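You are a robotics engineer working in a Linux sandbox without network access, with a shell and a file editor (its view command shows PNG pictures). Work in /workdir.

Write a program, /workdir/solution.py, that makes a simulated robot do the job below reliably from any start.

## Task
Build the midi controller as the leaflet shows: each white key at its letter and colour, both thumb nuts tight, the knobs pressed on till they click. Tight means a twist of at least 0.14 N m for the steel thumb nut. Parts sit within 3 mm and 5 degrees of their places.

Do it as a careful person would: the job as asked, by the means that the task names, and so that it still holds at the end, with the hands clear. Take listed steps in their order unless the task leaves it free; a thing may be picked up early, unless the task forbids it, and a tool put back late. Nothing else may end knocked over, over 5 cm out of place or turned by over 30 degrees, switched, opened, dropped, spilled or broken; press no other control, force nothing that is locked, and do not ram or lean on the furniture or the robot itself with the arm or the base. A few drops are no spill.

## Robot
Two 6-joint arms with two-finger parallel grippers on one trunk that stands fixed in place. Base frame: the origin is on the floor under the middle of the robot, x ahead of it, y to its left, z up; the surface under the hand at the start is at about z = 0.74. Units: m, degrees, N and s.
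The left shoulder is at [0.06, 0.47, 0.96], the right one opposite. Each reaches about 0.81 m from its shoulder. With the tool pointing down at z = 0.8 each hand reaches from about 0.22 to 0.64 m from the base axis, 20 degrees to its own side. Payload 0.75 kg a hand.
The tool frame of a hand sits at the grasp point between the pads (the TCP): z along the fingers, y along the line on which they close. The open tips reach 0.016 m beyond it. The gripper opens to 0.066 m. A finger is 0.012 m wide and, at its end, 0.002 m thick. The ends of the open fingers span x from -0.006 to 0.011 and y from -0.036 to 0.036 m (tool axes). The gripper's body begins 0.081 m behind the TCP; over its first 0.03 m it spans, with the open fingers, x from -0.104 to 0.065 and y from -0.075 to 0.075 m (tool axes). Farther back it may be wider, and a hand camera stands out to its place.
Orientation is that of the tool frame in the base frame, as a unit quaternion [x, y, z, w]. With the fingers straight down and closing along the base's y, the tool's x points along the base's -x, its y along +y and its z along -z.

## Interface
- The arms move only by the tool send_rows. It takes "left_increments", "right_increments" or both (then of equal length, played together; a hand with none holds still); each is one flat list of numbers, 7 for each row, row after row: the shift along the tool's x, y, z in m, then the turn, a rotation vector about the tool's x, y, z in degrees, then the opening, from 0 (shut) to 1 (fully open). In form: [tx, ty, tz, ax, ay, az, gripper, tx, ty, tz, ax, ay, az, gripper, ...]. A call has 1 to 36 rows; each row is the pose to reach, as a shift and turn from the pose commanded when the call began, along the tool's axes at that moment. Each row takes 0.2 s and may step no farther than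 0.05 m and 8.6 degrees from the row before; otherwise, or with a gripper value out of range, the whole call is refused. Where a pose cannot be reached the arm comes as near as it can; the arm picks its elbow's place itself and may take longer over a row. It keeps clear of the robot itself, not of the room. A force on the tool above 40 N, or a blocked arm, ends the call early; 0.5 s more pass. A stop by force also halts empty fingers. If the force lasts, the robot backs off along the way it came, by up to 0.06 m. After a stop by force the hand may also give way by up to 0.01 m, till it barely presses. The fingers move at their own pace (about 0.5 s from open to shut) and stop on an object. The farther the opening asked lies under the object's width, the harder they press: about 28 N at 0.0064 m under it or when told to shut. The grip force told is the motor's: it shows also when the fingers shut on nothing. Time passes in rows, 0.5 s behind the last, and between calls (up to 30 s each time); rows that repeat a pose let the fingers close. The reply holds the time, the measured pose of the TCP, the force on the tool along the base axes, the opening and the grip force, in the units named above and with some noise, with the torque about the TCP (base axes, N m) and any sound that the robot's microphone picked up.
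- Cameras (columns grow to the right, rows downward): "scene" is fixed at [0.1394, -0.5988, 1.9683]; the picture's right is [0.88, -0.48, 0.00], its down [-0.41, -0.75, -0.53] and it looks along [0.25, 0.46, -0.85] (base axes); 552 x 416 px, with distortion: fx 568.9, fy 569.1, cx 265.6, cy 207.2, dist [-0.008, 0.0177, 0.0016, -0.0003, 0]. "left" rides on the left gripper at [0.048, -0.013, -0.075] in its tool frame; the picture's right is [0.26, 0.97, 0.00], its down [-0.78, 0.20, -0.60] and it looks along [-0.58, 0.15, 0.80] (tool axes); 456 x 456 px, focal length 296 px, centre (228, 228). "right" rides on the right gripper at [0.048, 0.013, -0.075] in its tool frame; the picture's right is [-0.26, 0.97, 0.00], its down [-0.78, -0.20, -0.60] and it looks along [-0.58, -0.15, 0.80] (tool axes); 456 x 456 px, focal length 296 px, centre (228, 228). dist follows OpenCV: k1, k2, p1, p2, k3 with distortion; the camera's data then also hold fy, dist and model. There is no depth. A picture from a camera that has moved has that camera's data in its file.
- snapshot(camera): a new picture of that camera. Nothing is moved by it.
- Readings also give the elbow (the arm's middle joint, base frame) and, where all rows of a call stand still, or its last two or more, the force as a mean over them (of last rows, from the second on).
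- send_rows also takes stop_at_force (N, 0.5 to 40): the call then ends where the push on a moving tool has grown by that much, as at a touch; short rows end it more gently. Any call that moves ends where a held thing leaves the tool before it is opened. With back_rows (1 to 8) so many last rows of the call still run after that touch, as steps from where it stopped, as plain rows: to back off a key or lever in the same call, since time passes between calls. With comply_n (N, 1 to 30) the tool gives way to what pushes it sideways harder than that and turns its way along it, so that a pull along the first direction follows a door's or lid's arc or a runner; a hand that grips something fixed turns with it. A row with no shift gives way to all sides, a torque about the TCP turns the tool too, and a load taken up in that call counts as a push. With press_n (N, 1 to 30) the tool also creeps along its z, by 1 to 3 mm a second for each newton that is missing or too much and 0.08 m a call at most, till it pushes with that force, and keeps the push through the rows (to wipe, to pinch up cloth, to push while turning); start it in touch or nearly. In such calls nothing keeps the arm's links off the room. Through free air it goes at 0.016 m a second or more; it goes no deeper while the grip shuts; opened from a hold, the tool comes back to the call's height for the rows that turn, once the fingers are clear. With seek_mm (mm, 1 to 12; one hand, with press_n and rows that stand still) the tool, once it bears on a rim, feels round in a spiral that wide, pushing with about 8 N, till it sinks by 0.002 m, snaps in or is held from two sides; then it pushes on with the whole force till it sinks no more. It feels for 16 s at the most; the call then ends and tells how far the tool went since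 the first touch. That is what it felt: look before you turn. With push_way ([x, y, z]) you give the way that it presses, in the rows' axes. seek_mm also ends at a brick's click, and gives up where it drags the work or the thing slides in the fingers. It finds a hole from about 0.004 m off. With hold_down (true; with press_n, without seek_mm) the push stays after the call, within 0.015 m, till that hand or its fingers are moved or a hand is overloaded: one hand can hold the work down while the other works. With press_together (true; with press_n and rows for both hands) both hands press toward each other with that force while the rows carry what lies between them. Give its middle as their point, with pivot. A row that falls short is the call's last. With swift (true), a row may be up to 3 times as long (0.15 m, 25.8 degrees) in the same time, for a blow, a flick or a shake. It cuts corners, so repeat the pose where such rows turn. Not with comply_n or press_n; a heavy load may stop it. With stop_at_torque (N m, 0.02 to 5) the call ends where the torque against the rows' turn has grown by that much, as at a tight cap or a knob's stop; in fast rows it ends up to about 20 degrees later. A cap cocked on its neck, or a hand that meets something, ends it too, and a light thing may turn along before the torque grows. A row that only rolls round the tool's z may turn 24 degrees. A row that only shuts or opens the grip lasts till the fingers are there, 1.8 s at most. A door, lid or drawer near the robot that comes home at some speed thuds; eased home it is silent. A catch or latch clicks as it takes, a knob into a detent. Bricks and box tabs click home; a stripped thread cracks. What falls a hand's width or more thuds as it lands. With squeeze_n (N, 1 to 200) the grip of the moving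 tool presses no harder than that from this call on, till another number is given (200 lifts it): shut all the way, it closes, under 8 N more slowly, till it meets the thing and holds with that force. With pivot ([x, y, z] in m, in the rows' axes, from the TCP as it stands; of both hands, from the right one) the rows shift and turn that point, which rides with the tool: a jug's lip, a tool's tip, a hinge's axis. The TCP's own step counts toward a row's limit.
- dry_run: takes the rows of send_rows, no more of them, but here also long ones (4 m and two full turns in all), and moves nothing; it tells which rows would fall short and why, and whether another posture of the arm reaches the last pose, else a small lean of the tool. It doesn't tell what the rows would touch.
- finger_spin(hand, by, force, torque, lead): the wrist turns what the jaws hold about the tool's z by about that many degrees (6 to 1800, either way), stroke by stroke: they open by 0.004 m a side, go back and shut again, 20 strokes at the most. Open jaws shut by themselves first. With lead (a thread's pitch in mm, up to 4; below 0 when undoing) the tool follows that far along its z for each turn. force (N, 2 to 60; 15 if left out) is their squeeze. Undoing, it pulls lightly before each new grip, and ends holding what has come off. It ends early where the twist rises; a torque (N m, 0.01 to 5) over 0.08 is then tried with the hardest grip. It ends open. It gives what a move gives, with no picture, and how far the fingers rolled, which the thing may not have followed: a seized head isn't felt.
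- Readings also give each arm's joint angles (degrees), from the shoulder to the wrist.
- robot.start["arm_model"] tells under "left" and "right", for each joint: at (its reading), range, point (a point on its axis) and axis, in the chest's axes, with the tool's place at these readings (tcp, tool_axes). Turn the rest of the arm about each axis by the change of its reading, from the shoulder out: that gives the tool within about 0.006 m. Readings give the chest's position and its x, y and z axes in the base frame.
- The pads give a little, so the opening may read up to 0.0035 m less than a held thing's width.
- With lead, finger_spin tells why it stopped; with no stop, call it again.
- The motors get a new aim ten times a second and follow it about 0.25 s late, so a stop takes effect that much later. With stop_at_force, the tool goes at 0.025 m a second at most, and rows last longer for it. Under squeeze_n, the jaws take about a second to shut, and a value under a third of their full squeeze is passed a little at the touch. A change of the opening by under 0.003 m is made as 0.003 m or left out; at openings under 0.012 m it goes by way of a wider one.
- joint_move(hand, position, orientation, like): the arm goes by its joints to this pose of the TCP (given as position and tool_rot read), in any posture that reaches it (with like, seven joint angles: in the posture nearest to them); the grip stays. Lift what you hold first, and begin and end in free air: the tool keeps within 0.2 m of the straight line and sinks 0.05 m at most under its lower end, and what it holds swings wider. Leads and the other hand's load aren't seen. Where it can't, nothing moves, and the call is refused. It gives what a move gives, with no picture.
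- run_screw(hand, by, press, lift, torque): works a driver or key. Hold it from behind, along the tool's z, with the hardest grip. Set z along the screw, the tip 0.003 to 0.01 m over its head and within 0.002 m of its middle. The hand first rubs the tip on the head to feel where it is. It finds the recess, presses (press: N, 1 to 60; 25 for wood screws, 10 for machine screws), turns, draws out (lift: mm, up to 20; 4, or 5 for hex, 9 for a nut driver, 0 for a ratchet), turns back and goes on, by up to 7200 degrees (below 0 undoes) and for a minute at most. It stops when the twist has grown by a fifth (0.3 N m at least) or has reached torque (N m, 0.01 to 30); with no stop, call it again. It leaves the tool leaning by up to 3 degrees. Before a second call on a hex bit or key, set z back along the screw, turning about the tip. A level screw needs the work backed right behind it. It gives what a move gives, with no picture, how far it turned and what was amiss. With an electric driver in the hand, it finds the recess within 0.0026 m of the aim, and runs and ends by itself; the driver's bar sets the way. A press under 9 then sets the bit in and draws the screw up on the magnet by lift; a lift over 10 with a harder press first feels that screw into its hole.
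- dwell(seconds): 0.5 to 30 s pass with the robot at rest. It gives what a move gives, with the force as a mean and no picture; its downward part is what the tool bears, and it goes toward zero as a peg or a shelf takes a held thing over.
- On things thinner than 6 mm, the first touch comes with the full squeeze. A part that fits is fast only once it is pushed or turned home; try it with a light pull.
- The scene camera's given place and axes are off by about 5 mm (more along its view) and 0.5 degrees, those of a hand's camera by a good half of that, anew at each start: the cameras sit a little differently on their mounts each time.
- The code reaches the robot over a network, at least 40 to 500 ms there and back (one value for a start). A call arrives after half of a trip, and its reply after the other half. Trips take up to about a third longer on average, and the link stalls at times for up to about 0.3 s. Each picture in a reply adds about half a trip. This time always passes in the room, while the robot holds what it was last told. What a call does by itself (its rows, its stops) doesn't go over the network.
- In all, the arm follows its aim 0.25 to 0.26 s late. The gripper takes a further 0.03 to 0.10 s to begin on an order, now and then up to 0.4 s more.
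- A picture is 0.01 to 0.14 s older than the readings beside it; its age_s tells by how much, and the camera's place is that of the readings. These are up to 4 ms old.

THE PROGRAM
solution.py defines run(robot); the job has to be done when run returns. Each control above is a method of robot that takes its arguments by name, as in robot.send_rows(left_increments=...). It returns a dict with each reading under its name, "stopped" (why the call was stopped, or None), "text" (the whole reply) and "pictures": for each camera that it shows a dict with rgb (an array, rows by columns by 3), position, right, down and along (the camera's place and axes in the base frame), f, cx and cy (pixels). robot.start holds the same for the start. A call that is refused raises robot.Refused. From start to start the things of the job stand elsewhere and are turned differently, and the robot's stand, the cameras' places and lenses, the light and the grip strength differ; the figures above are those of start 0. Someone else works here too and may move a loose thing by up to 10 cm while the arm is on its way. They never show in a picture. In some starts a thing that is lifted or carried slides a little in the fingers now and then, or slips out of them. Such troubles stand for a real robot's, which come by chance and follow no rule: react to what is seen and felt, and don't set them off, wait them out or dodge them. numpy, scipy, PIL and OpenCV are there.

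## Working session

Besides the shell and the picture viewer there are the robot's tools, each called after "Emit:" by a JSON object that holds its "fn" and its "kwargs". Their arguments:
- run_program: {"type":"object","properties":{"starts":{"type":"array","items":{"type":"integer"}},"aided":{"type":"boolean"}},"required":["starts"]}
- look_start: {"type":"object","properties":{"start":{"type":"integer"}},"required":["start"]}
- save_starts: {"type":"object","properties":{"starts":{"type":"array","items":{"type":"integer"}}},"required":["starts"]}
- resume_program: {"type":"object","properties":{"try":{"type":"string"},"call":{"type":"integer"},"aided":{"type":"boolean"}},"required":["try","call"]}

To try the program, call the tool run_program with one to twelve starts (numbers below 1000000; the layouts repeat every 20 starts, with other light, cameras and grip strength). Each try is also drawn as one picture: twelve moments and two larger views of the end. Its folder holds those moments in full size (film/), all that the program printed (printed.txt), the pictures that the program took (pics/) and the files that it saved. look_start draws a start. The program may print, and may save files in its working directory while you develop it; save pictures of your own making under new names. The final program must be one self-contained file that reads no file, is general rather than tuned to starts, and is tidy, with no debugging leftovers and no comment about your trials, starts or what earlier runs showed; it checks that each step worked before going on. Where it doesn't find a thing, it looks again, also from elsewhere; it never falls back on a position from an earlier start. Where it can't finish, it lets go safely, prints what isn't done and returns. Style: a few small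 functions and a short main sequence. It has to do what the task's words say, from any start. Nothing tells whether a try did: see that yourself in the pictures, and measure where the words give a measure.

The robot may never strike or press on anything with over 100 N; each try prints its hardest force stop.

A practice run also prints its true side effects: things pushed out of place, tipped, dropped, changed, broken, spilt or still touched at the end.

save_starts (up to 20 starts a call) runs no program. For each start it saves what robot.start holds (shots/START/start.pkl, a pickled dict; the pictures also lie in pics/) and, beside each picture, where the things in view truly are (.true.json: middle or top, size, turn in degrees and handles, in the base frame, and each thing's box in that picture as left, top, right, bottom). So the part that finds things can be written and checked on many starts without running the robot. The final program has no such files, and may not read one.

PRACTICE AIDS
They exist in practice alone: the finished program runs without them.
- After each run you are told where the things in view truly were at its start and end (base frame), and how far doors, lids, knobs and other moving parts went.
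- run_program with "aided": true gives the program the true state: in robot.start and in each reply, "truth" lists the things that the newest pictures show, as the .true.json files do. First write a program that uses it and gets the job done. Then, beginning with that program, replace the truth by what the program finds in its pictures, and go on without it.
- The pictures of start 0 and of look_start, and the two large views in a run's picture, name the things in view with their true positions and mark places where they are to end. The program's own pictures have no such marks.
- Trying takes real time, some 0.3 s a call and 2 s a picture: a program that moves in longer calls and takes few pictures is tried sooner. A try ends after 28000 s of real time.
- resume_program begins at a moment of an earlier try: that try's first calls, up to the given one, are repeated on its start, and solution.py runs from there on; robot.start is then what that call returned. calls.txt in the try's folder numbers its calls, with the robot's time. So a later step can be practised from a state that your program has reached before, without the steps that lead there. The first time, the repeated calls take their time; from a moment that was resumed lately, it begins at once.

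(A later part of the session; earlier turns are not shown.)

```bash
cd /workdir; cat src/f_find.py
```

```text
# ---------------------------------------------------------------- finding things

# Hues against the mat: log(red / green) and log(blue / green).
HUES = {'mat': (0, 0), 'grey': (0.12, 0.11), 'wood': (0.32, -0.29), 'cheek': (0.38, -0.05), 'felt': (1.3, 0.15),
        'blue': (-0.16, 0.32), 'orange': (0.72, -1.05), 'green': (-0.7, -0.6)}
CELL = 2.0
GRID = np.dstack(np.meshgrid(np.arange(180, 800, CELL), np.arange(-700, 700, CELL), indexing='ij'))


def tint(view):
    """The picture as two hues and a brightness, all against the mat's colour."""
    if view.tints is None:
        logs = np.log((cv2.GaussianBlur(view.rgb, (0, 0), 1.0) + 4) / (view.arm.mat_colour + 4))
        view.tints = np.dstack([logs[..., 0] - logs[..., 1], logs[..., 2] - logs[..., 1], logs.mean(2)]).astype(np.float32)
    return view.tints


def colour_masks(tints):
    nearest = norm(tints[..., None, :2] - np.array(list(HUES.values()), np.float32)).argmin(-1)
    masks = {name: nearest == k for k, name in enumerate(HUES)}
    masks['bare'] = masks['mat'] | masks['wood'] | masks['cheek']
    masks['mat'] = masks['mat'] & (tints[..., 2] > -0.7)
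    masks['white'] = masks['grey'] & (tints[..., 2] > 0.2)
    masks['black'] = masks['grey'] & (tints[..., 2] < 0.1) | (tints[..., 2] < -0.85)
    masks['strip'] = masks['grey'] & (tints[..., 2] > -0.4) | masks['green']
    masks['table'] = (masks['wood'] | masks['cheek']) & (tints[..., 2] > -0.7)
    masks['steel'] = masks['grey'] & (tints[..., 2] > -1.1)
    masks['orange'] = masks['orange'] | (tints[..., 0] > 0.45) & (tints[..., 1] < -0.45)
    return masks


def floor_plan(views, z):
    """Colour masks of the table from above at height z, each spot from the view that shows it most steeply."""
    points = lifted(GRID.reshape(-1, 2), z)
    tints, best = np.zeros((len(points), 3), np.float32), np.full(len(points), 0.55)
    for view in views:
        steep = unit(view.camera[:3, 3] - points)[:, 2] * view.shows(points)
        uv = pixel(apply(inv(view.camera), points)).reshape(GRID.shape)
        better = steep > best
        tints[better], best[better] = view.colours(uv, tint(view)).reshape(-1, 3)[better], steep[better]
    seen = (best > 0.55).reshape(GRID.shape[:2])
    return {name: mask & seen for name, mask in colour_masks(tints.reshape(seen.shape + (3,))).items()} | {'seen': seen}


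def stencil(length, width, yaw):
    r = int(np.hypot(length, width) / 2 / CELL) + 6
    x, y = np.meshgrid(*[np.arange(-r, r + 1) * CELL] * 2, indexing='ij')
    c, s = np.cos(np.radians(yaw)), np.sin(np.radians(yaw))
    return np.maximum(abs(c * x + s * y) - length / 2, abs(c * y - s * x) - width / 2)


def bars(mask, clutter, length, width, count):
    """Level poses of the patches in mask that look most like a bar of that size without clutter round it, best first."""
    best, angle = np.zeros(mask.shape, np.float32), np.zeros(mask.shape)
    for yaw in np.arange(0, 180, np.clip(600 / length, 4, 45)):
        outside = stencil(length, width, yaw)
        core, rim = outside <= 0, (outside > 5) & (outside < 12)
        score = cv2.filter2D(mask.astype(np.float32), -1, core / core.sum()) - cv2.filter2D(clutter.astype(np.float32), -1, rim / rim.sum())
        angle[score > best] = yaw
        best = np.maximum(best, score)
    found = []
    while len(found) < count and best.max() > 0.2:
        i = np.unravel_index(best.argmax(), best.shape)
        found.append(shift(*GRID[i]) @ turn('z', angle[i]))
        local = abs((GRID - GRID[i]) @ found[-1][:2, :2])
        best[(local[..., 0] < 0.6 * length + 4) & (local[..., 1] < 0.6 * width + 6)] = 0
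    return found


def best_views(views, points, others, count):
    """The views that show these points best: whole, near and from above."""
    def worth(view):
        to = view.camera[:3, 3] - points.mean(0)
        return view.shows(points, others).mean() ** 2 * (0.3 + unit(to)[2]) / norm(to)
    near = [(worth(view), k) for k, view in enumerate(views) if norm(view.camera[:3, 3] - points.mean(0)) < 480]
    return [views[k] for value, k in sorted(near, reverse=True)[:count] if value > 0.25 * max(near)[0] > 0]


def tints_at(views, points, others):
    found = [view.colours(pixel(apply(inv(view.camera), points))[None], tint(view))[0][view.shows(points, others)] for view in views]
    return np.vstack(found)


def colour_match(part, T, views, others):
    """How well the colours agree with the part at T, from 0 to 1; a white key's label has to be its own."""
    tints = tints_at(views, apply(T, part.inside), others)
    if not len(tints):
        return 0
    match = min(1, colour_masks(tints)['grey' if part.kind == 'white' else part.colour].mean() / (0.4 if part.kind == 'nut' else 0.75))
    around = apply(T, part.middle + (part.corners - part.middle) * (1 + 18 / np.ptp(part.corners, axis=0)))
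    around = tints_at(views, lifted(np.r_[around, (around + np.roll(around, 1, 0)) / 2][:, :2], around[:, 2].min() + 9), [*others, (part.shape, T)])
    if len(around) > 10:
        match *= min(1, colour_masks(around)['bare'].mean() / 0.45)
    if part.kind == 'strip':
        board = tints_at(views, apply(T, [(x, y, 2) for x in range(-85, 86, 10) for y in (-8.7, 8.7)]), others)
        match *= len(board) and np.mean(board[:, 0] < -0.15) > 0.3
    if part.kind == 'white':
        match *= np.percentile(tints[:, 2], 75) > 0.2
        label = tints_at(views, apply(T, [(x, y, 15) for x in (-61, -58, -55) for y in (-4.4, 4.4)]), others) if T[2, 2] > 0.7 else ()
        if len(label) > 2:
            hue = unit(np.median(label[:, :2], 0) - HUES['grey'])
            nearest = max(WHITE_KEYS, key=lambda letter: hue @ unit(np.array(WHITE_KEYS[letter][1]) - HUES['grey']))
            match *= 1 if nearest + ' key' == part.name else 0.3
    return match


def refine(part, views, T, others, span=8, swing=8):
    """Fits the part near T. The result's score tells how surely it is there."""
    views = best_views(views, apply(T, part.inside), others, 3)
    if not views:
        return Fit(T)
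    T = slide(views[0], part.shape, T, span, 0.1 if part.round else swing, others)
    found = fit(views, part.shape, T, T, (8, 8, 8, 12, 6 + 6 * part.round, 8), others, (7, 4, 3, 2))
    found.score = found.share * min(1, found.count / 40) * colour_match(part, found.T, views, others)
    return found


def resting(part, rest, ground):
    """The part turned by rest, with its middle over the origin and its lowest point at height ground."""
    return shift(*-apply(rest, part.middle)[:2], ground - apply(rest, part.corners)[:, 2].min()) @ rest


def identify(part, views, spots, others, ground):
    """The best fit of the part at these level spots. An unusual way of lying has to fit clearly better."""
    best = Fit(None)
    for rests, odds in RESTS[part.round]:
        if best.score > 0.85 * odds:
            break
        for spot, rest in itertools.product(spots, rests):
            for yaw in (0,) if part.round and abs(rest[2, 2]) > 0.99 else (0, 180):
                found = refine(part, views, spot @ turn('z', yaw) @ resting(part, rest, ground[tuple(cells(spot[:2, 3]))]), others)
                found.score *= odds
                best = max(best, found, key=lambda f: f.score)
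    return best


def search(part, views, plan, others, ground):
    vacant = heights(others, 3) == 0
    floor = (ground == 0) & plan['black']
    mask, clutter = plan[part.colour] & vacant & ~floor, ~plan['bare'] & vacant & ~floor
    size = np.ptp(part.corners, axis=0) * (0.8 if part.kind == 'nut' else 1)
    spots = bars(mask, clutter, size[0], size[1] * (0.75 if part.kind in ('white', 'strip') else 1.1), 10 if part.kind == 'white' else 6)
    return identify(part, views, spots, others, np.maximum(ground, TABLE_Z))


def cells(points):
    return np.clip(((points[..., :2] - GRID[0, 0]) / CELL).round().astype(int), 0, np.array(GRID.shape[:2]) - 1)


def heights(things, margin=0):
    """The tops of these (shape, pose) pairs on the plan's grid; zero where there is none."""
    top = np.zeros(GRID.shape[:2], np.float32)
    blocks = [apply(T, corners) for shape, T in things for corners in shape.corners]
    for corners in sorted(blocks, key=lambda corners: corners[:, 2].max()):
        hull = cv2.convexHull(cells(corners)[:, ::-1].astype(np.int32))
        cv2.fillConvexPoly(top, hull, float(corners[:, 2].max()))
        if margin:
            cv2.polylines(top, [hull], True, float(corners[:, 2].max()), int(2 * margin / CELL))
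    return top


def ground_plan(views):
    """Heights of the table and the mat on the plan's grid; zero where there is no table."""
    def solid(name, z):
        return cv2.morphologyEx(floor_plan(views, z)[name].astype(np.uint8), cv2.MORPH_OPEN, np.ones((5, 5), np.uint8))
    labels, stats = cv2.connectedComponentsWithStats(cv2.dilate(solid('mat', MAT_Z), np.ones((3, 3), np.uint8)))[1:3]
    large = np.isin(labels, 1 + np.flatnonzero(stats[1:, cv2.CC_STAT_AREA] > 0.2 * stats[1:, cv2.CC_STAT_AREA].max()))
    box = cv2.boxPoints(cv2.minAreaRect(np.argwhere(large)[:, ::-1].astype(np.int32))).round().astype(np.int32)
    mat = cv2.fillConvexPoly(np.zeros(large.shape, np.uint8), box, 1)
    table = cv2.morphologyEx(solid('table', TABLE_Z) | mat, cv2.MORPH_CLOSE, np.ones((21, 21), np.uint8))
    return np.where(mat, MAT_Z, table * TABLE_Z).astype(np.float32)


def spot_case(view, shape=CASE):
    """Finds the case in one picture by a wooden cheek, wherever it stands."""
    best = Fit(None)
    cheek = floor_plan([view], MAT_Z + 32)['cheek']
    for bar, yaw, side in itertools.product(bars(cheek, cheek, 165, 26, 3), (0, 180), (-1, 1)):
        T = shift(z=MAT_Z) @ bar @ turn('z', yaw) @ shift(4.5, STUD_Y * side)
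        found = fit([view], shape, slide(view, shape, T, 30, 9), T, (30, 30, 20, 6, 6, 8), (), (14, 8, 5, 3, 2))
        if found.count * found.share > best.count * best.share:
            best = found
    return best if best.share > 0.6 and best.count > 150 else None


# ---------------------------------------------------------------- calibration


def solve_errors(arm, sightings, case):
    def misses(error):
        base, mount, zero = arm.corrections(error)
        return np.r_[np.hstack([weight @ gap(seen, inv(base @ forward(arm.side, q + zero) @ mount) @ case)
                                for q, seen, weight in sightings]), error / ERROR_SPREAD]
    solved = least_squares(misses, np.zeros(18), loss='soft_l1', f_scale=2, x_scale=ERROR_SPREAD)
    arm.base, arm.mount, arm.zero = arm.corrections(solved.x)
    arm.error = solved.x  # DEV
    return np.sqrt(np.mean(solved.fun ** 2))


def sighting(view, found):
    spread = np.linalg.inv(found.info + 1e-3 * np.eye(6)) + np.diag([0.1, 0.1, 0.1, 0.03, 0.03, 0.03]) ** 2
    return view.q, inv(view.camera) @ found.T, np.linalg.cholesky(np.linalg.inv(spread)).T


def mat_colour(view, case):
    """The mat's colour: its brightness beside the case, and its hue as it follows from the case's grey hinge bed."""
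    def median(points):
        return np.median(view.colours(pixel(apply(inv(view.camera) @ case, points))[None])[0][view.shows(apply(case, points))], axis=0)
    ring = median(lifted([(x, y) for x in range(-115, 111, 10) for y in range(-135, 136, 10) if abs(x + 5) > 95 or abs(y) > 130], 0))
    bed = (median(lifted([(54, y) for y in range(-85, 86, 2)], 19.4)) + 4) / np.exp([HUES['grey'][0], 0, HUES['grey'][1]])
    return bed / bed.mean() * (ring.mean() + 4) - 4


def first_sight(arm):
    for x, y in ((510, 30), (510, -100), (510, 200), (380, 30), (510, 380), (380, 250)):
        poses = viewpoints(arm, (x, -y * SIGN[arm.side], MAT_Z), 340, MAT_Z + 150, rolls=(0,))
        if poses:
            arm.travel(min(poses, key=lambda p: p[0])[1], MAT_Z + 150)
            view = arm.look()
            found = spot_case(view)
            if found:
                return view, found
    raise Stuck('the case is not to be seen')


def calibrate(arm, case=None):
    """Looks at the case with the wrist in many postures and solves for the arm's errors. Returns the case's pose."""
    view, found = first_sight(arm)
    if case is None:
        case = shift(*found.T[:2, 3], MAT_Z) @ turn('z', heading(found.T))
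    sightings, colours = [sighting(view, found)], []
    solve_errors(arm, sightings, case)
    for k, roll in enumerate((0, 35, 70, 105, 60, 10, -35, -70, -110, -150, -175, -190)):
        poses = viewpoints(arm, case[:3, 3] + (0, 0, 20), (250, 215)[k % 2], MAT_Z + 100, rolls=(-roll * SIGN[arm.side],))
        if not poses:
            continue
        arm.travel(min(poses, key=lambda p: p[0] / 100 + p[1][:2, 2] @ (np.cos(2.4 * k), np.sin(2.4 * k)))[1], MAT_Z + 100)
        view = arm.look()
        found = fit([view], CASE, slide(view, CASE, case, 20 if len(sightings) < 5 else 8, 4), case, (20, 20, 20, 4, 4, 4), (), (12, 6, 3, 2))
        log(k, arm.q.round(), round(found.share, 2), int(found.count), gap(case, found.T).round(1))  # DEV
        if found.share > 0.65 and found.count > 150:
            sightings.append(sighting(view, found))
            colours.append(mat_colour(view, found.T))
            misfit = solve_errors(arm, sightings[len(sightings) > 3:], case)
    log('calibrated', len(sightings), round(misfit, 2), arm.error.round(1))  # DEV
    arm.mat_colour, arm.margin = np.nanmedian(colours, 0), 6
    return case


def look_down(arm, target, distance=280, rolls=(0,)):
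    """A picture of target from as straight above as the arm can get, if it can."""
    poses = viewpoints(arm, target, distance, MAT_Z + distance / 2, rolls)
    if not poses:
        return []
    arm.grip = 0 if arm.held else FULL_OPENING
    arm.travel(min(poses, key=lambda p: p[0] + max(0, p[1][0, 3] - 520))[1], MAT_Z + distance / 2)
    return [arm.look()]


def survey(arm, home, offset=0):
    """Pictures of the arm's half of the table."""
    spots = [(x, y) for x, way in ((30, 1), (-110, -1), (-240, 1)) for y in (20, 230, 440)[::way]]
    return [view for x, y in spots for view in look_down(arm, home[:3, 3] + (x + offset, -(y + 1.5 * offset) * SIGN[arm.side], 0))]
```

```bash
cd /workdir; cat src/g_bench.py
```

```text
# ---------------------------------------------------------------- what is known of the table


class Bench:
    def __init__(self, robot):
        self.robot, self.arms, self.parts = robot, [Arm(robot, side) for side in SIGN], kit()
        self.case = self.home = self.ground = None
        self.bare = np.zeros(GRID.shape[:2], bool)

    def others(self, part=None):
        """The case with what is in it, then the parts that lie about, all but this part."""
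        parts = [p for p in self.parts if p is not part and all(p is not arm.held for arm in self.arms)]
        return [(assembly(tuple(p for p in parts if p.seated)), self.case)] + [(p.shape, p.T) for p in parts if not p.seated and p.T is not None]

    def clear(self, shape, T, part=None, margin=1.0):
        """Whether the shape at T keeps off the ground and off everything but part."""
        skin = apply(T, shape.skin)
        return ((skin[:, 2] > self.ground[tuple(cells(skin).T)] + margin).all()
                and not any(shape.touches(other, inv(T) @ at, margin) for other, at in self.others(part)))

    def partner(self, arm):
        return self.arms[1 - self.arms.index(arm)]

    def use(self, arm):
        self.partner(arm).park()
        return arm

    def nearest_arm(self, point):
        return self.use(min(self.arms, key=lambda arm: norm(apply(arm.base, shoulder(arm.side)) - point)))

    def map(self, views):
        """The plan of the table in these views; notes where it is bare."""
        plan = floor_plan(views, MAT_Z + 10)
        bare = np.where(self.ground == MAT_Z, plan['mat'], plan['table'] & (self.ground > 0))
        self.bare = np.where(plan['seen'], bare, self.bare)
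        return plan

    def vacate(self, part):
        """Notes as bare the place that the part leaves, unless it lay on something."""
        corners = apply(part.T, part.corners)
        if corners[:, 2].min() < MAT_Z + 4:
            self.bare |= heights([(part.shape, part.T)], 8) > 0

    def spot(self, part, views, plan):
        found = search(part, views, plan, self.others(part), self.ground)
        log('spot', part.name, round(found.score, 2), None if found.T is None else (found.T[:3, 3], found.T[:3, 2]))  # DEV
        part.T = levelled(part, found.T) if found.score > 0.45 else None

    def survey(self, offset=0):
        """Looks over the whole table for all the parts that are not in the case."""
        views = []
        for arm in self.arms:
            if self.home is None or arm.margin > 6:
                self.case = self.home = calibrate(self.use(arm), self.home)
            views += survey(self.use(arm), self.home, offset)
        if self.ground is None:
            self.ground = ground_plan(views)
        plan = self.map(views)
        loose = [part for part in self.parts if not part.seated]
        for part in loose:
            part.T = None
        for part in sorted(loose, key=lambda part: -np.ptp(part.corners, axis=0)[0]):
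            self.spot(part, views, plan)
        save('survey%d' % offset, dict(case=self.case, views=[pack(v) for v in views]))  # DEV

    def find(self, part):
        """Looks for the part again: near where it was, then all over the table."""
        if part.T is not None:
            last = np.r_[part.T[:2, 3], MAT_Z]
            arm = self.nearest_arm(last)
            views = look_down(arm, last + (20, 0, 0), 300) + look_down(arm, last - (60, 0, 0), 260)
            self.spot(part, views, self.map(views))
        for offset in (25, -25):
            if part.T is None:
                self.survey(offset)
        if part.T is None:
            raise Stuck(f'the {part.name} is not to be found')


# ---------------------------------------------------------------- choosing grips


def strain(stretches, spare=14):
    """The cost of reaching this far, with so much of the arm's length kept for corrections."""
    return np.where(stretches < FULL_STRETCH - spare, np.maximum(stretches - 545, 0) ** 2 / 1500, np.inf)


def stance(bench, arm, part, tool, width, T, drop=0, spare=14):
    """The best way to have the tool (in the part's frame) on the part at T, or up to drop over it: the cost and the part's pose."""
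    def cost(U):
        return strain(stretch(arm.side, inv(arm.base) @ U), spare) + 8 * U[2, 1] ** 2 + (arm.joints(U)[5] / 400) ** 2
    ways = [(cost(T @ S @ tool), T @ S) for S in part.turns if (T @ S @ tool)[2, 2] < -0.55]
    for price, way in sorted(ways, key=lambda way: way[0]):
        if price < 8 and arm.reaches(way @ tool):
            for z in np.arange(0, drop + 0.1, 1.0):
                if bench.clear(hand_shape(round(width + 7)), shift(z=z) @ way @ tool, part):
                    return price + 0.05 * z, shift(z=z) @ way
    return np.inf, None


def holds(bench, part, T, drop=0):
    """The cost of each arm and grip that can hold the part at T."""
    costs = {(arm, grip): stance(bench, arm, part, grip.T, grip.width, T, drop)[0] + grip.cost / 2 for arm in bench.arms for grip in part.grips}
    return {hold: cost for hold, cost in costs.items() if np.isfinite(cost)}


def free_spots(bench, part):
    """Level poses in which the part would stand on bare, even ground with room round it."""
    taken, (length, width, _) = heights(bench.others(part), 2) > 0, np.ptp(part.corners, axis=0)
    bare = cv2.morphologyEx(bench.bare.astype(np.uint8), cv2.MORPH_CLOSE, np.ones((2, 2), np.uint8)) > 0
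    if part.T is not None and abs(part.T[2, 3] - MAT_Z) < 4:
        bare |= heights([(part.shape, part.T)], 4) > 0
    spots = []
    for yaw, z in itertools.product(range(0, 1 if part.round else 360, 15), (MAT_Z, TABLE_Z)):
        room, foot = stencil(length, width + 8, yaw) < 5, stencil(0.7 * length, width, yaw) < 4
        free = cv2.erode((~taken & (bare | (bench.ground < z))).astype(np.uint8), room.astype(np.uint8), borderValue=0)
        free &= cv2.erode((bench.ground == z).astype(np.uint8), foot.astype(np.uint8), borderValue=0)
        free &= cv2.erode((bench.ground <= z).astype(np.uint8), room.astype(np.uint8))
        spots += [shift(x, y, z) @ turn('z', yaw) for x, y in GRID[::4, ::4][free[::4, ::4] > 0]]
    return np.array(spots).reshape(-1, 4, 4)


def reach_costs(part, spots, options):
    """For each spot, what each of the options (arm and grip, with a cost of its own) would cost there, going by reach alone."""
    costs = []
    for (arm, grip), cost in options.items():
        wrists = np.array([S @ grip.T @ (0, 0, -HAND, 1) for S in part.turns])
        stretches = norm((spots[:, :3] @ wrists.T).transpose(0, 2, 1) - apply(arm.base, shoulder(arm.side))).min(1)
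        costs.append(cost + strain(stretches + 2) + (0 if grip.T[2, 2] < -0.55 else np.inf))
    return np.array(costs).T


def stopover(bench, part, stages, liking):
    """A free spot that suits one hold of each stage, and the hold of the first stage for it."""
    spots = free_spots(bench, part)
    if not len(spots) or not all(stages):
        return None
    costs = [reach_costs(part, spots, options) for options in stages]
    total = sum(c.min(1) for c in costs) + liking(spots[:, :3, 3])
    for _ in range(40):
        k = total.argmin()
        if not np.isfinite(total[k]):
            break
        chosen = [next((hold for hold in (list(options)[i] for i in np.argsort(c[k])[:40] if np.isfinite(c[k, i]))
                        if stance(bench, hold[0], part, hold[1].T, hold[1].width + 4, spots[k])[1] is not None), None)
                  for options, c in zip(stages, costs)]
        if all(chosen):
            return *chosen[0], spots[k]
        total[(norm(spots[:, :3, 3] - spots[k, :3, 3]) < 18) & (spots[:, :3, 0] @ spots[k, :3, 0] > 0.93)] = np.inf
    return None


def meeting(bench, giver, part, tool, width):
    """A pose of the part in the air where the other hand can take it by its top from the giver, and that hand's grip."""
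    taker = bench.partner(giver)
    options = [(S @ grip.T, grip) for grip in part.grips if grip.upright for S in part.turns]
    for other, grip in sorted(options, key=lambda o: abs(o[0][:3, 2] @ tool[:3, 2]) + o[1].cost / 4):
        a, b = tool[:3, 2], other[:3, 2]
        if abs(a @ b) < 0.45 and not hand_shape(round(width)).touches(hand_shape(round(grip.width + 7)), inv(tool) @ other, 1.5 if part.round else 7):
            turned = pose(Rotation.align_vectors([(0, 0, -1), (0, SIGN[giver.side], 0)], [a + b, a - b])[0].as_matrix())
            T = shift(350, 0, MAT_Z + 100) @ turned @ pose(at=-(tool + other)[:3, 3] / 2)
            T = shift(z=max(0, MAT_Z + 75 - apply(T, part.corners)[:, 2].min())) @ T
            if giver.reaches(T @ tool, 10) and taker.reaches(T @ other, 10):
                return T, other, grip.width
    return None


def plan_move(bench, part):
    """The next move on the part's way to its seat: the arm, the grip and the goal, which is the seat, a spot on the table
    where it changes grips, or the other hand."""
    takes, puts = holds(bench, part, part.T), holds(bench, part, bench.case @ part.seat, part.drop)
    if not puts:
        raise Stuck(f'the place of the {part.name} is out of reach')
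    direct = [hold for hold in takes if hold in puts]
    if direct:
        return *min(direct, key=lambda hold: takes[hold] + puts[hold]), 'seat'
    move = stopover(bench, part, [takes, puts], lambda at: norm(at - bench.case[:3, 3]) / 200)
    return move or next(((arm, grip, 'hand') for arm, grip in sorted(takes, key=takes.get) if meeting(bench, arm, part, grip.T, grip.width)), None)


def plan_aside(bench, part, case):
    """The move that takes the part to one side of the table, if possible to where it is handy for the case at that pose."""
    def liking(at):
        return abs(abs(at[:, 1]) - 370) / 40 + abs(at[:, 0] - 420) / 100
    takes = holds(bench, part, part.T)
    return stopover(bench, part, [takes, holds(bench, part, case @ part.seat)], liking) or stopover(bench, part, [takes], liking)
```

```bash
cd /workdir; cat src/h_hands.py
```

```text
# ---------------------------------------------------------------- taking and placing

PADS = shift(2.4, 0, 12)
HELD_SPREAD = np.array([2, 0.4, 2, 0.7, 3, 0.5])
TIPS = [(2.4, -10, 16.5), (2.4, 10, 16.5)]


def above(tool, height):
    """The tool raised by height, in the plane between its fingers."""
    return tool @ pose(at=height * unit(tool[2, :3] * (1, 0, 1)))


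def behind(tool, distance):
    return tool @ shift(z=-distance)


def vantage(goal):
    """A pose from which the camera shows what the fingers would have at goal."""
    return behind(above(goal, 40), 30)


def see_case(bench, view, part=None):
    """Corrects the case's pose by a view of it. Returns whether it was there."""
    (shape, T), *others = bench.others(part)
    if part is not None:
        others.append((part.shape, view.tool @ view.arm.in_hand if part is view.arm.held else part.T))
    level, best = shift(*T[:2, 3], MAT_Z) @ turn('z', heading(T)), Fit(None)
    for span in (0, 12):
        if best.share < 0.65:
            start = slide(view, shape, level, span, 4, others) if span else level
            best = max(best, fit([view], shape, start, level, (5, 5, 1.5, 0.4, 0.4, 2), others, (10, 5, 3, 2)), key=lambda f: f.share)
    log('  case', round(best.share, 2), int(best.count), None if best.T is None else gap(T, best.T))  # DEV
    if best.share > 0.42 and best.count > 25:
        bench.case = best.T
    return bench.case is best.T


def locate_case(bench, arm, part=None):
    """Looks for the case from above."""
    for dy in (0, 100, -100):
        for view in look_down(arm, bench.case[:3, 3] + (0, dy, 0), 300):
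            if see_case(bench, view, part):
                return
            bench.case = getattr(spot_case(view, bench.others(part)[0][0]), 'T', bench.case)
            if see_case(bench, view, part):
                return
    raise Stuck('the case is not to be seen')


def see_held(view):
    """Corrects the pose of the held part, which the pads leave free to slide and to pivot between them."""
    arm, best = view.arm, Fit(None)
    if arm.empty():
        raise Mishap(f'the {arm.held.name} is no longer in the fingers')
    for slip in sorted(itertools.product((0, -5, 5), (0, -5, 5), (0, -7, 7)), key=norm):
        start = view.tool @ PADS @ shift(slip[0], 0, slip[1]) @ turn('y', slip[2]) @ inv(PADS) @ arm.gripped
        found = fit([view], arm.held.shape, start, start, HELD_SPREAD, (), (8, 5, 3, 2), inv(arm.gripped) @ PADS)
        found.score = found.share - 0.025 * norm(slip)
        best = max(best, found, key=lambda f: f.score)
        if best.share > 0.62:
            break
    if best.share > 0.4:
        arm.in_hand = inv(view.tool) @ best.T
    moved = gap(PADS, arm.in_hand @ inv(arm.gripped) @ PADS)
    log('  held', round(best.share, 2), int(best.count), moved, 'w', round(arm.opening, 1))  # DEV
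    if norm(moved / HELD_SPREAD) > 2:
        arm.gripped = arm.in_hand
    return view.tool @ arm.in_hand


def levelled(part, T):
    """T without the slight roll or lean that a fit leaves in a thing which lies flat."""
    middle = pose(at=apply(T, part.middle))
    if part.round:
        lean = np.degrees(np.arccos(T[2, 2].clip(-1, 1)))
        flat = 90 * round(lean / 90)
        lean = flat if abs(lean - flat) < 17 else lean
        return middle @ turn('z', np.degrees(np.arctan2(T[1, 2], T[0, 2]))) @ turn('y', lean) @ pose(at=-part.middle)
    now = T[:3, min((1, 2), key=lambda k: abs(T[2, k]))]
    if abs(now[2]) > 0.1:
        return T
    return middle @ pose(Rotation.align_vectors([now * (1, 1, 0)], [now])[0].as_matrix()) @ inv(middle) @ T


def see_part(bench, view, part, spread=(6, 6, 2, 3, 2, 6)):
    """Fits the part near where it is thought to be."""
    others = bench.others(part)
    spread = spread[:5] + (0.01,) if part.round else spread
    fits = [fit([view], part.shape, T, part.T, spread, others, (8, 4, 3, 2)) for T in (part.T, slide(view, part.shape, part.T, 8, 0.1 if part.round else 6, others))]
    found = max(fits, key=lambda found: found.share)
    found.score = found.share * min(1, found.count / 15) * colour_match(part, found.T, [view], others)
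    log('  part', part.name, round(found.score, 2), round(found.share, 2), int(found.count), gap(part.T, found.T))  # DEV
    return found


def close_on(arm, goal, width, way=above):
    """Brings the fingers round something of this width at goal and shuts them."""
    arm.grip = width + 7
    arm.follow(arm.line(way(goal, 32)), rest=1)
    arm.glide(way(arm.settle(way(goal, 16), TIPS, 1.2), -16))
    arm.set_grip(0)
    log('  grip', round(arm.opening, 1), gap(goal, arm.tool()))  # DEV
    if abs(arm.opening - width) > 3.6:
        arm.set_grip(width + 7)
        arm.follow(arm.line(way(goal, 32)))
        raise Mishap('the fingers missed')


def pinched(arm, T, tool):
    """Where in the hand a part is that lay at T and was to be gripped by tool: the jaws centre it, but leave the rest."""
    return PADS @ inv(tool @ PADS @ step(gap(tool @ PADS, inv(T) @ arm.tool() @ PADS) * (1, 0, 1, 0, 1, 0)))


def fetch(bench, arm, part, grip):
    part.T = stance(bench, arm, part, grip.T, grip.width, part.T)[1]
    arm.grip = FULL_OPENING
    arm.travel(vantage(part.T @ grip.T))
    view = arm.look()
    found = see_part(bench, view, part)
    shot(view, [(part.shape, found.T)], 'fetch ' + part.name)  # DEV
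    if found.score < 0.35:
        raise Mishap(f'the {part.name} is not where it was')
    part.T = min((levelled(part, found.T) @ S for S in part.turns), key=lambda T: norm(gap(part.T, T)[3:]))
    close_on(arm, shift(z=-2 * (part.kind == 'strip')) @ part.T @ grip.T, grip.width)
    arm.take(part, pinched(arm, part.T, grip.T))
    bench.vacate(part)
    arm.rise(35)


def let_go(arm, way=above):
    """Opens the fingers a little and takes them away to where the camera shows the part."""
    tool, arm.held = arm.tool(), None
    arm.set_grip(arm.opening + 7)
    arm.glide(way(tool, 20))
    arm.grip = FULL_OPENING
    arm.follow(arm.line(behind(way(tool, 40), 30)), rest=2)


def set_down(bench, arm, spot):
    part = arm.held
    spot = stance(bench, arm, part, inv(arm.in_hand), arm.width, spot, 6, 0)[1]
    if spot is None:
        raise Mishap(f'the {part.name} cannot be put down as it is held')
    arm.travel(shift(z=35) @ spot @ inv(arm.in_hand))
    see_held(arm.look())
    arm.glide(shift(z=-8.5) @ arm.settle(shift(z=8) @ spot @ inv(arm.in_hand), TIPS, 2.5))
    part.T = spot
    let_go(arm)
    view = arm.look()
    found = see_part(bench, view, part)
    shot(view, [(part.shape, found.T)], 'down ' + part.name)  # DEV
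    if found.score < 0.45:
        raise Mishap(f'the {part.name} is not where it was put')
    part.T = levelled(part, found.T)


def hand_over(bench, giver):
    """Passes the held part to the other hand, which takes it by its top."""
    part, taker = giver.held, bench.partner(giver)
    plan = meeting(bench, giver, part, inv(giver.in_hand), giver.width)
    if plan is None:
        raise Stuck(f'there is no way to put the {part.name} down')
    T, tool, width = plan
    giver.travel(T @ inv(giver.in_hand), MAT_Z + 70)
    T = see_held(giver.look())
    taker.grip = width + 25
    taker.travel(behind(T @ tool, 55), MAT_Z + 70)
    view, hand = taker.look(), [(hand_shape(round(giver.width)), giver.tool())]
    found = max((fit([view], part.shape, T @ shift(x, y), T, (4, 4, 3, 2, 2, 2), hand) for x in (0, -5, 5) for y in (0, -4, 4)), key=lambda f: f.share)
    log('  handover', round(found.share, 2), int(found.count), gap(T, found.T))  # DEV
    shot(view, [(part.shape, found.T)], 'hand ' + part.name)  # DEV
    T = found.T if found.share > 0.5 else T
    close_on(taker, T @ tool, width, behind)
    taker.take(part, pinched(taker, T, tool))
    let_go(giver, behind)
    giver.park()


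def way_in(bench, arm, part):
    """The part's poses in the case's frame from just over its pins down to where it is let go."""
    end = stance(bench, arm, part, inv(arm.in_hand), arm.width, bench.case @ part.seat, part.drop + 3, 0)[1]
    if end is None:
        raise Mishap(f'the {part.name} cannot be put in as it is held')
    end = inv(bench.case) @ end
    seat = shift(z=part.seat[2, 3] - end[2, 3]) @ end
    end = shift(z=max(end[2, 3] - seat[2, 3], part.proud - 1)) @ seat
    if part.kind != 'strip':
        return [shift(z=part.entry + z) @ seat for z in (2.5, -2.5)] + [end]
    low = min((-1, 1), key=lambda s: stretch(arm.side, bench.case @ seat @ turn('y', 12 * s) @ inv(arm.in_hand)))
    ways = [[seat @ shift(0.5 * s * (tilt > 5), 0, z + 94 * np.sin(np.radians(tilt))) @ turn('y', tilt * s)
             for tilt, z in ((12, 16), (12, 3), (9, 2), (6, 2), (3, 2))] + [end] for s in (low, -low)]
    return next((way for way in ways if bench.clear(hand_shape(round(arm.width)), bench.case @ way[1] @ inv(arm.in_hand), part)), ways[0])


def lower_in(bench, arm, part, offset):
    """Lines the held part up over its seat and lowers it. Returns whether it went down."""
    arm.travel(shift(z=22) @ bench.case @ way_in(bench, arm, part)[0] @ inv(arm.in_hand), MAT_Z + 75)
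    for again in (False, True):
        view = arm.look()
        see_held(view)
        if not see_case(bench, view, part):
            shot(view, [bench.others(part)[0], (part.shape, view.tool @ arm.in_hand)], 'LOST ' + part.name)  # DEV
            locate_case(bench, arm, part)
            return False
        way = [bench.case @ shift(*offset) @ T for T in way_in(bench, arm, part)]
        holes = apply(arm.in_hand, part.holes)
        miss = apply(view.tool, holes) - apply(way[0], part.holes)
        log('  miss', miss.ravel())  # DEV
        shot(view, [bench.others(part)[0], (part.shape, view.tool @ arm.in_hand)], 'hover ' + part.name)  # DEV
        if not again or norm(miss * (1, 1, 0.3)).max() > 0.7:
            aim = arm.settle(way[0] @ inv(arm.in_hand), holes, 0.55)
    trim = aim @ arm.in_hand @ inv(way[0])
    for T in way[1:]:
        arm.glide(pose(at=apply(trim, way[0][:3, 3]) - way[0][:3, 3]) @ pose(trim[:3, :3] @ T[:3, :3], T[:3, 3]) @ inv(arm.in_hand))
        log('  sink', (apply(arm.tool(), holes) - apply(T, part.holes)).ravel(), arm.force)  # DEV
    view = arm.look()
    miss = apply(see_held(view), part.holes) - apply(way[-1], part.holes)
    log('  end', miss.ravel(), 'drop', (inv(bench.case) @ way[-1])[2, 3] - part.seat[2, 3])  # DEV
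    shot(view, [bench.others(part)[0], (part.shape, view.tool @ arm.in_hand)], 'end ' + part.name)  # DEV
    return miss[:, 2].max() < 4.5


def install(bench, arm):
    part = arm.held
    for offset in ((0, 0), (0, 0), (1, 0.6), (-1, -0.6)):
        if lower_in(bench, arm, part, offset):
            break
        arm.rise(15)
    else:
        raise Mishap(f'the {part.name} does not go down')
    part.T = arm.tool() @ arm.in_hand
    let_go(arm)
    inspect(bench, arm, part)


def inspect(bench, arm, part):
    """Sees whether the part is in its seat, and else where it is."""
    views = [arm.look()]
    for again in (False, True):
        if again:
            views += look_down(arm, apply(part.T, part.middle), 190)
        see_case(bench, views[-1], part)
        seat = bench.case @ part.seat
        start = seat @ shift(z=part.proud)
        play = 1.5 if part.kind == 'strip' else 0.7
        found = fit(views[-1:], part.shape, start, start, (0.7, play, 5, 1.5, 0.5 if part.round else 3, 0.5), bench.others(part), (8, 5, 3, 2))
        miss = apply(inv(seat) @ found.T, part.holes) - part.holes
        part.seated = found.share > 0.5 and found.count > 12 and abs(miss[:, :2]).max() < 2.2 and miss[:, 2].max() < 2.5 + part.proud
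        log('  seated', part.seated, round(found.share, 2), int(found.count), miss.ravel())  # DEV
        shot(views[-1], [bench.others(part)[0], (part.shape, found.T)], 'in ' + part.name)  # DEV
        if part.seated:
            part.T = found.T
            return
    fits = [refine(part, views, T, bench.others(part)) for T in (part.T, found.T)]
    part.T = max(fits, key=lambda found: found.score).T
    log('  lies', [round(found.score, 2) for found in fits], gap(seat, part.T))  # DEV
```

```bash
cd /workdir; cat src/j_fasten.py src/k_job.py; cat dev/devtools.py dev/m3.py dev/mk.sh dev/mkr.sh dev/lg.sh
```

```text
# ---------------------------------------------------------------- nuts and knobs

# The wrist's friction reads as 0.09 N m, so this reading means a twist well over the 0.14 N m that are asked for.
TIGHT = 0.26


def best_stroke(bench, nut):
    """The arm and the longest run of tool poses, in the nut's seat, that turn it clockwise."""
    seat, runs = bench.case @ nut.seat, []
    for arm, pitch, flip in itertools.product(bench.arms, range(0, 46, 5), (0, 1)):
        grip, run = Grip((pitch / 14, 0, 6), 20, pitch, flip).T, []
        for yaw in np.arange(360, -360, -7.5):
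            tool = turn('z', yaw) @ grip
            q = arm.joints(seat @ tool)
            fine = arm.reaches(seat @ tool, 11) and abs(q[3]) < 60 and q[4] > 20 and abs(q[5]) < 160
            if run and abs(q[5] - arm.joints(seat @ run[-1])[5]) > 90:
                run = []
            run = run + [tool] if fine and bench.clear(hand_shape(31), seat @ tool, nut) else []
            runs.append((min(len(run), 25) - pitch / 7, arm, run[-25:]))
    _, arm, run = max(runs, key=lambda run: run[0])
    if len(run) < 5:
        raise Stuck(f'the {nut.name} is out of reach')
    return arm, run


def turn_once(arm, stroke):
    """Grips the nut, turns it through the stroke or till it resists, and goes back. Returns the last twist in N m."""
    arm.glide(stroke[0])
    arm.set_grip(0)
    log('  turn', round(arm.opening, 1), end=' ')  # DEV
    for k in range(1, len(stroke), 3):
        arm.follow([arm.joints(tool) for tool in stroke[k:k + 3]])
        twist = arm.reply[arm.side + '_moment'][2]
        log(twist, end=' ')  # DEV
        if twist > TIGHT:
            break
    log(round(arm.opening, 1), gap(stroke[min(k + 2, len(stroke) - 1)] @ PADS, arm.tool() @ PADS)[:3])  # DEV
    arm.set_grip(31)
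    arm.follow([arm.joints(tool) for tool in stroke[k::-1]], rest=1)
    return twist


def standing(bench, view, part):
    """How far a nut or knob stands above its seat."""
    see_case(bench, view, part)
    seat = bench.case @ part.seat
    fits = [fit([view], part.shape, T, T, (0.5, 0.5, 5, 0.5, 0.5, 0.1), bench.others(part), (5, 3, 2)) for T in (seat, seat @ shift(z=4))]
    found = max(fits, key=lambda found: found.share)
    log('  stands', round(found.share, 2), gap(seat, found.T)[:3])  # DEV
    if found.share < 0.4:
        raise Mishap(f'the {part.name} is not to be seen in its place')
    part.T = found.T
    return gap(seat, found.T)[2]


def tighten(bench, nut):
    """Turns the nut down till it has resisted two strokes in a row."""
    arm, stroke = best_stroke(bench, nut)
    log('STROKE', arm.side, len(stroke), stroke[0][:3, 2], 't', arm.reply['clock'])  # DEV
    arm.grip = 45
    bench.use(arm).travel(shift(z=40) @ bench.case @ nut.seat @ stroke[0])
    standing(bench, arm.look(), nut)
    arm.grip = 31
    arm.follow(arm.line(bench.case @ nut.seat @ stroke[0], 8))
    twists = [0]
    while not nut.fast and len(twists) * len(stroke) < 500:
        twists.append(turn_once(arm, [bench.case @ nut.seat @ tool for tool in stroke]))
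        view = arm.look()
        nut.fast = standing(bench, view, nut) < 1.5 and min(twists[-2:]) > TIGHT
    shot(view, [bench.others(nut)[0], (nut.shape, nut.T)], 'tight ' + nut.name)  # DEV
    arm.rise(40)
    print(f'{nut.name}: twist {max(twists):.2f} N m')


def press(bench, knob):
    """Grips the knob where it stands and presses harder and harder till it clicks."""
    seat = bench.case @ knob.seat
    options = holds(bench, knob, seat)
    arm, grip = min(options, key=options.get)
    tool = inv(seat) @ stance(bench, arm, knob, grip.T, grip.width, seat)[1] @ grip.T
    arm.grip = FULL_OPENING
    bench.use(arm).travel(vantage(seat @ tool))
    goal = shift(z=standing(bench, arm.look(), knob)) @ bench.case @ knob.seat @ tool
    close_on(arm, goal, grip.width)
    goal, clicked = arm.tool(), False
    for force in range(4, 34, 3):
        arm.push(goal, force)
        log('  press', force, (arm.tool() @ PADS - goal @ PADS)[:3, 3], arm.force, arm.q - arm.joints(goal))  # DEV
        clicked = 'click' in arm.reply['text']
        if clicked or arm.tool()[2, 3] < goal[2, 3] - 12:
            break
    arm.push(arm.tool(), 0)
    let_go(arm)
    view = arm.look()
    height = standing(bench, view, knob)
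    shot(view, [bench.others(knob)[0], (knob.shape, knob.T)], 'pressed ' + knob.name)  # DEV
    knob.fast = clicked and height < 2 or height < 0.8


# ---------------------------------------------------------------- the job


def recover(bench, part):
    """After a mishap: frees the hands and finds the part again, unless it is still held or in its seat."""
    for arm in bench.arms:
        if arm.held and arm.empty():
            arm.held.T, arm.held = arm.tool() @ arm.in_hand, None
        if not arm.held and arm.grip == 0 and arm.opening > 3:
            arm.set_grip(arm.opening + 9)
        if not arm.parked:
            arm.rise(30)
    if not any(arm.held for arm in bench.arms):
        locate_case(bench, bench.nearest_arm(bench.case[:3, 3]))
        if not part.seated:
            bench.find(part)


def carry(bench, part, move):
    arm, grip, goal = move
    log('MOVE', part.name, arm.side, np.array(grip.tips), grip.pitch, grip.flip, goal if isinstance(goal, str) else (goal[:3, 3], round(heading(goal))), 't', arm.reply['clock'])  # DEV
    fetch(bench, bench.use(arm), part, grip)
    if not isinstance(goal, str):
        set_down(bench, arm, goal)
    elif goal == 'seat':
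        install(bench, arm)
    else:
        hand_over(bench, arm)


def next_move(bench, part):
    """Plans the part's next move, with a fresh look at the table if it has to be put down there."""
    move = plan_move(bench, part)
    if move is None or not isinstance(move[2], str):
        target = bench.case[:3, 3] - (150, 0, 0) if move is None else move[2][:3, 3]
        bench.map(look_down(bench.nearest_arm(target) if move is None else bench.use(move[0]), target))
        move = plan_move(bench, part)
    if move is None:
        raise Stuck(f'there is no way to bring the {part.name} to its place')
    return move


def put_away(bench, arm):
    """Stands the held part on the nearest free spot, or passes it to the other hand if it is not held by its top."""
    held = Grip((0, 0, 0), arm.width, 0, 0)
    held.T = inv(arm.in_hand)
    move = stopover(bench, arm.held, [{(arm, held): 0}], lambda at: norm(at - arm.tool()[:3, 3]) / 100)
    if move is None:
        hand_over(bench, bench.use(arm))
    else:
        set_down(bench, bench.use(arm), move[2])


def advance(bench, part):
    """One move on the part's way from where it is to being fast in its seat."""
    holder = next((arm for arm in bench.arms if arm.held), None)
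    if holder:
        put_away(bench, holder)
    elif part.seated:
        (tighten if part.kind == 'nut' else press)(bench, part)
    elif part.T is None:
        bench.find(part)
    else:
        carry(bench, part, next_move(bench, part))


def persist(bench, part, action, done):
    """Repeats an action on the part till it is done, getting over mishaps."""
    upset = False
    for _ in range(20):
        if done() and not upset:
            return
        try:
            due, upset = recover if upset else action, False
            due(bench, part)
        except Mishap as mishap:
            print(f'{part.name}: {mishap}')
            log('MISHAP', mishap)  # DEV
            upset = True
    raise Stuck(f'the {part.name} would not go in')


def clear_away(bench, part, case):
    if any(arm.held for arm in bench.arms):
        return advance(bench, part)
    move = plan_aside(bench, part, case)
    if move is None:
        raise Stuck(f'there is no room for the {part.name}')
    carry(bench, part, move)


def pull(bench, target):
    """Draws the case by its front bar to target."""
    def cost(arm, pitch, tool):
        return abs(pitch) / 30 + strain(stretch(arm.side, inv(arm.base) @ bench.case @ tool)) + abs(arm.joints(bench.case @ tool)[5]) / 200
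    grips = [(arm, pitch, BAR @ Grip((0, 0, 0), 12.5, pitch, flip).T) for arm in bench.arms for pitch in range(-30, 31, 6) for flip in (0, 1)]
    arm, _, tool = min(grips, key=lambda grip: cost(*grip))
    bench.use(arm).travel(vantage(bench.case @ tool))
    if not see_case(bench, arm.look()):
        raise Mishap('the case is not where it was')
    aim = bench.case @ tool
    close_on(arm, aim, 12.5)
    for _ in range(10):
        miss = (target @ tool - arm.tool())[:2, 3]
        if norm(miss) < 3:
            break
        aim = shift(*miss * min(0.8, 11 / norm(miss))) @ aim
        arm.glide(aim)
        log('  pull', gap(target @ tool, arm.tool()), arm.force)  # DEV
    arm.glide(arm.tool())
    bench.case = arm.tool() @ inv(tool)
    let_go(arm)
    locate_case(bench, arm)
    log('  drawn', gap(bench.home, bench.case))  # DEV


def draw_case(bench):
    """Draws the case a little toward the robot, so that the hands reach its back, after clearing the way."""
    def in_way(part):
        return any(arm.held for arm in bench.arms) or part.T is not None and CASE.touches(part.shape, inv(target) @ part.T, 16)
    far = np.mean([(inv(arm.base) @ bench.home)[0, 3] for arm in bench.arms]) - 480
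    target = bench.home @ shift(-np.clip(far, 0, 36))
    if far > 8:
        for part in bench.parts:
            if in_way(part):
                persist(bench, part, functools.partial(clear_away, case=target), lambda: not in_way(part))
        persist(bench, bench.parts[0], lambda *_: pull(bench, target), lambda: gap(target, bench.case)[0] < 8)
import pickle,time,base64,zlib
np.set_printoptions(suppress=True,precision=2,linewidth=170)
def pack(v): return dict(rgb=v.rgb.astype(np.uint8),camera=v.camera,covered=np.packbits(v.covered),q=v.q,tool=v.tool,side=v.arm.side,mat=v.arm.mat_colour,mount=v.arm.mount)
def save(name,x): pickle.dump(x,open(name+'.pkl','wb'))
SHOTS=[]
def shot(view,items,tag=''):
    im=cv2.resize((255*(view.rgb/255)**0.7).astype(np.uint8),None,fx=1.5,fy=1.5,interpolation=cv2.INTER_CUBIC)
    for k,(shape,T) in enumerate(items):
        rows=view.edges(shape,T,[o for o in items if o[0] is not shape])
        if len(rows):
            for p in (view.project(rows,T)[0]+0.5)*1.5-0.5: cv2.circle(im,tuple((p*16).round().astype(int)),10,[(0,255,255),(255,255,0),(255,0,255),(0,255,0)][k%4],-1,cv2.LINE_AA,4)
    cv2.putText(im,tag,(5,20),0,0.6,(255,255,0),2);SHOTS.append(tag);save('v%03d'%len(SHOTS),pack(view)|dict(rgb=cv2.imencode('.png',view.rgb.astype(np.uint8))[1],items=[T for _,T in items],tag=tag,opening=view.arm.opening,in_hand=view.arm.in_hand,truth=view.arm.robot.truth));log('  shot',len(SHOTS),tag);cv2.imwrite('s%03d.jpg'%len(SHOTS),im[...,::-1],[1,88])
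LOGF=open('log.txt','w') if __name__!='__main__' else None
def log(*a,**k): print(*a,file=LOGF,flush=True,**k)

class Counted:
    """Counts calls; keeps truth."""
    def __init__(s,robot,n=0,start=None): s.robot,s.n,s.start,s.Refused,s.truth,s.last,s.clock=robot,n,start or robot.start,robot.Refused,None,None,0
    def __getattr__(s,name):
        def f(**k):
            s.n+=1;r=getattr(s.robot,name)(**k);s.last=name;s.clock=r.get('clock')
            extra=[l for l in r['text'].split('\n') if not l.startswith(('left_','right_','clock','chest')) and name!='snapshot' and 'joints allow' not in l]
            if extra: log('  SAID',s.n,extra)
            if name=='snapshot': s.truth=r.get('truth')
            return r
        return f
ARMKEYS='camera_bias base mount zero margin mat_colour grip gripped in_hand width parked commanded planned synced q opening force'.split()
def checkpoint(b,tag):
    d=dict(n=b.robot.n,case=b.case,home=b.home,ground=b.ground,bare=b.bare,parts=[{k:v for k,v in vars(p).items() if k in('T','seated','fast')} for p in b.parts],
           arms=[{k:getattr(a,k) for k in ARMKEYS}|dict(held=a.held and b.parts.index(a.held),reply={k:v for k,v in a.reply.items() if k not in('pictures','truth','arm_model')}) for a in b.arms])
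    save('ck_'+tag.replace(' ','_').replace('#','s'),d);save('trace',TRACE);log('CHECKPOINT',tag,b.robot.n,'cpu',round(time.process_time()))
def dev_bench(robot):
    if 'STATES' not in globals() or robot.start['clock']<1: return Bench(Counted(robot))
    STATE=min(STATES,key=lambda S:abs(max(a['reply']['clock'] for a in S['arms'])-robot.start['clock'])+sum(norm(np.array(max((a['reply'] for a in S['arms']),key=lambda r:r['clock'])[s+'_joint angles'])-robot.start[s+'_joint angles']) for s in SIGN))
    st=dict(robot.start);st['pictures']={s:dict(right=[1,0,0],down=[0,1,0],along=[0,0,1],position=[0,0,0]) for s in SIGN};st['stopped']=None
    b=Bench(Counted(robot,STATE['n'],st))
    for k in('case','home','ground','bare'): setattr(b,k,STATE[k])
    for p,d in zip(b.parts,STATE['parts']): vars(p).update(d)
    for a,d in zip(b.arms,STATE['arms']): vars(a).update(d);a.held=None if d['held'] is None else b.parts[d['held']]
    return b
TRACE=[]
def trace(a,kind,q):
    r=a.reply;s=a.side
    TRACE.append(dict(kind=kind,side=s,n=getattr(a.robot,'n',0),call=getattr(a.robot,'last',None),t=getattr(a.robot,'clock',0),q=q,aim=inverse(s,a.commanded) if hasattr(a,'commanded') else q,planned=getattr(a,'planned',q),F=a.force,M=r[s+'_moment'],w=a.opening,g=r[s+'_gripper_force']))
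def said(a): return [l for l in a.reply['text'].split('\n') if not l.startswith(('left_','right_','clock','chest'))]
SIG={(0.3344, 0.1139, 0.9953): 0, (0.3335, 0.1171, 1.0508): 1, (0.2883, 0.015, 1.0469): 2, (0.2776, 0.0818, 1.0841): 3, (0.342, 0.0878, 1.0338): 4, (0.3756, 0.1818, 1.0033): 5, (0.3418, 0.0884, 1.0255): 6, (0.35, 0.0401, 0.9662): 7, (0.3459, 0.0703, 1.0095): 8, (0.3408, 0.0925, 1.0078): 9, (0.3715, 0.1916, 1.0103): 10, (0.3274, 0.1335, 1.0185): 11, (0.3791, 0.1758, 0.9992): 12, (0.2857, 0.042, 1.0352): 13, (0.3362, 0.1101, 1.0368): 14, (0.3455, 0.0722, 1.023): 15, (0.28, 0.0715, 1.0535): 16, (0.3472, 0.0633, 0.9918): 17, (0.3449, 0.0767, 1.0289): 18, (0.3511, 0.0257, 0.9658): 19}
def which(robot): return SIG[min(SIG,key=lambda s:norm(np.array(s)-robot.start["left_position"]))]
def run(robot):
    b=dev_bench(robot);st=which(robot);log('start',st)
    parts=b.parts[14:] if st in(0,3,4,11) else b.parts[:14]
    try:
        if b.home is None:
            b.survey();checkpoint(b,'survey')
            draw_case(b);checkpoint(b,'drawn')
        for p in parts:
            try:
                if not p.seated:
                    persist(b,p,advance,lambda:p.seated,6);checkpoint(b,p.name)
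                if p.round and not p.done:
                    persist(b,p,tighten if p.kind=='nut' else press,lambda:p.done,3);checkpoint(b,p.name+' done')
            except Stuck as e:
                print('STUCK',e);log('STUCK',e);checkpoint(b,'stuck '+p.name)
                if any(a.held for a in b.arms) or p.kind=='rail': break
            if b.robot.n>560: break
    except Exception as e:
        import traceback;print(traceback.format_exc()[-700:])
    print([p.name[:2] for p in b.parts if p.seated],b.robot.n);checkpoint(b,'end')
#!/bin/bash
# usage: mk.sh main.py  -> solution.py from src/*.py (without the z_ main) plus main
cd /workdir; cat src/[a-y]_*.py dev/devtools.py "$1" > solution.py; python3 -m py_compile solution.py
#!/bin/bash
# usage: mkr.sh main.py run:checkpoint ... ; prints the calls to resume from
cd /workdir; m=$1; shift; python3 - "$@" <<'P' > /tmp/state.py
import sys,glob,pickle,zlib,base64
S=[]
for a in sys.argv[1:]:
    r,t=a.split(':');d=glob.glob('/workdir/runs/'+r)[0];S.append(pickle.load(open(f'{d}/ck_{t}.pkl','rb')));print(d.split('/')[-1],S[-1]['n'],file=sys.stderr)
print('STATES=pickle.loads(zlib.decompress(base64.b64decode(%r)))'%base64.b64encode(zlib.compress(pickle.dumps(S))))
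P
cat src/[a-y]_*.py dev/devtools.py /tmp/state.py "$m" > solution.py; python3 -m py_compile solution.py
#!/bin/bash
# lg.sh run from to
sed -n "/$2/,/$3/p" /workdir/runs/$1/log.txt | sed -E 's/array//g; s/np.float64//g; s/ +/ /g; s/\[ /[/g' | cut -c1-${5:-140} | head -${4:-60}
```

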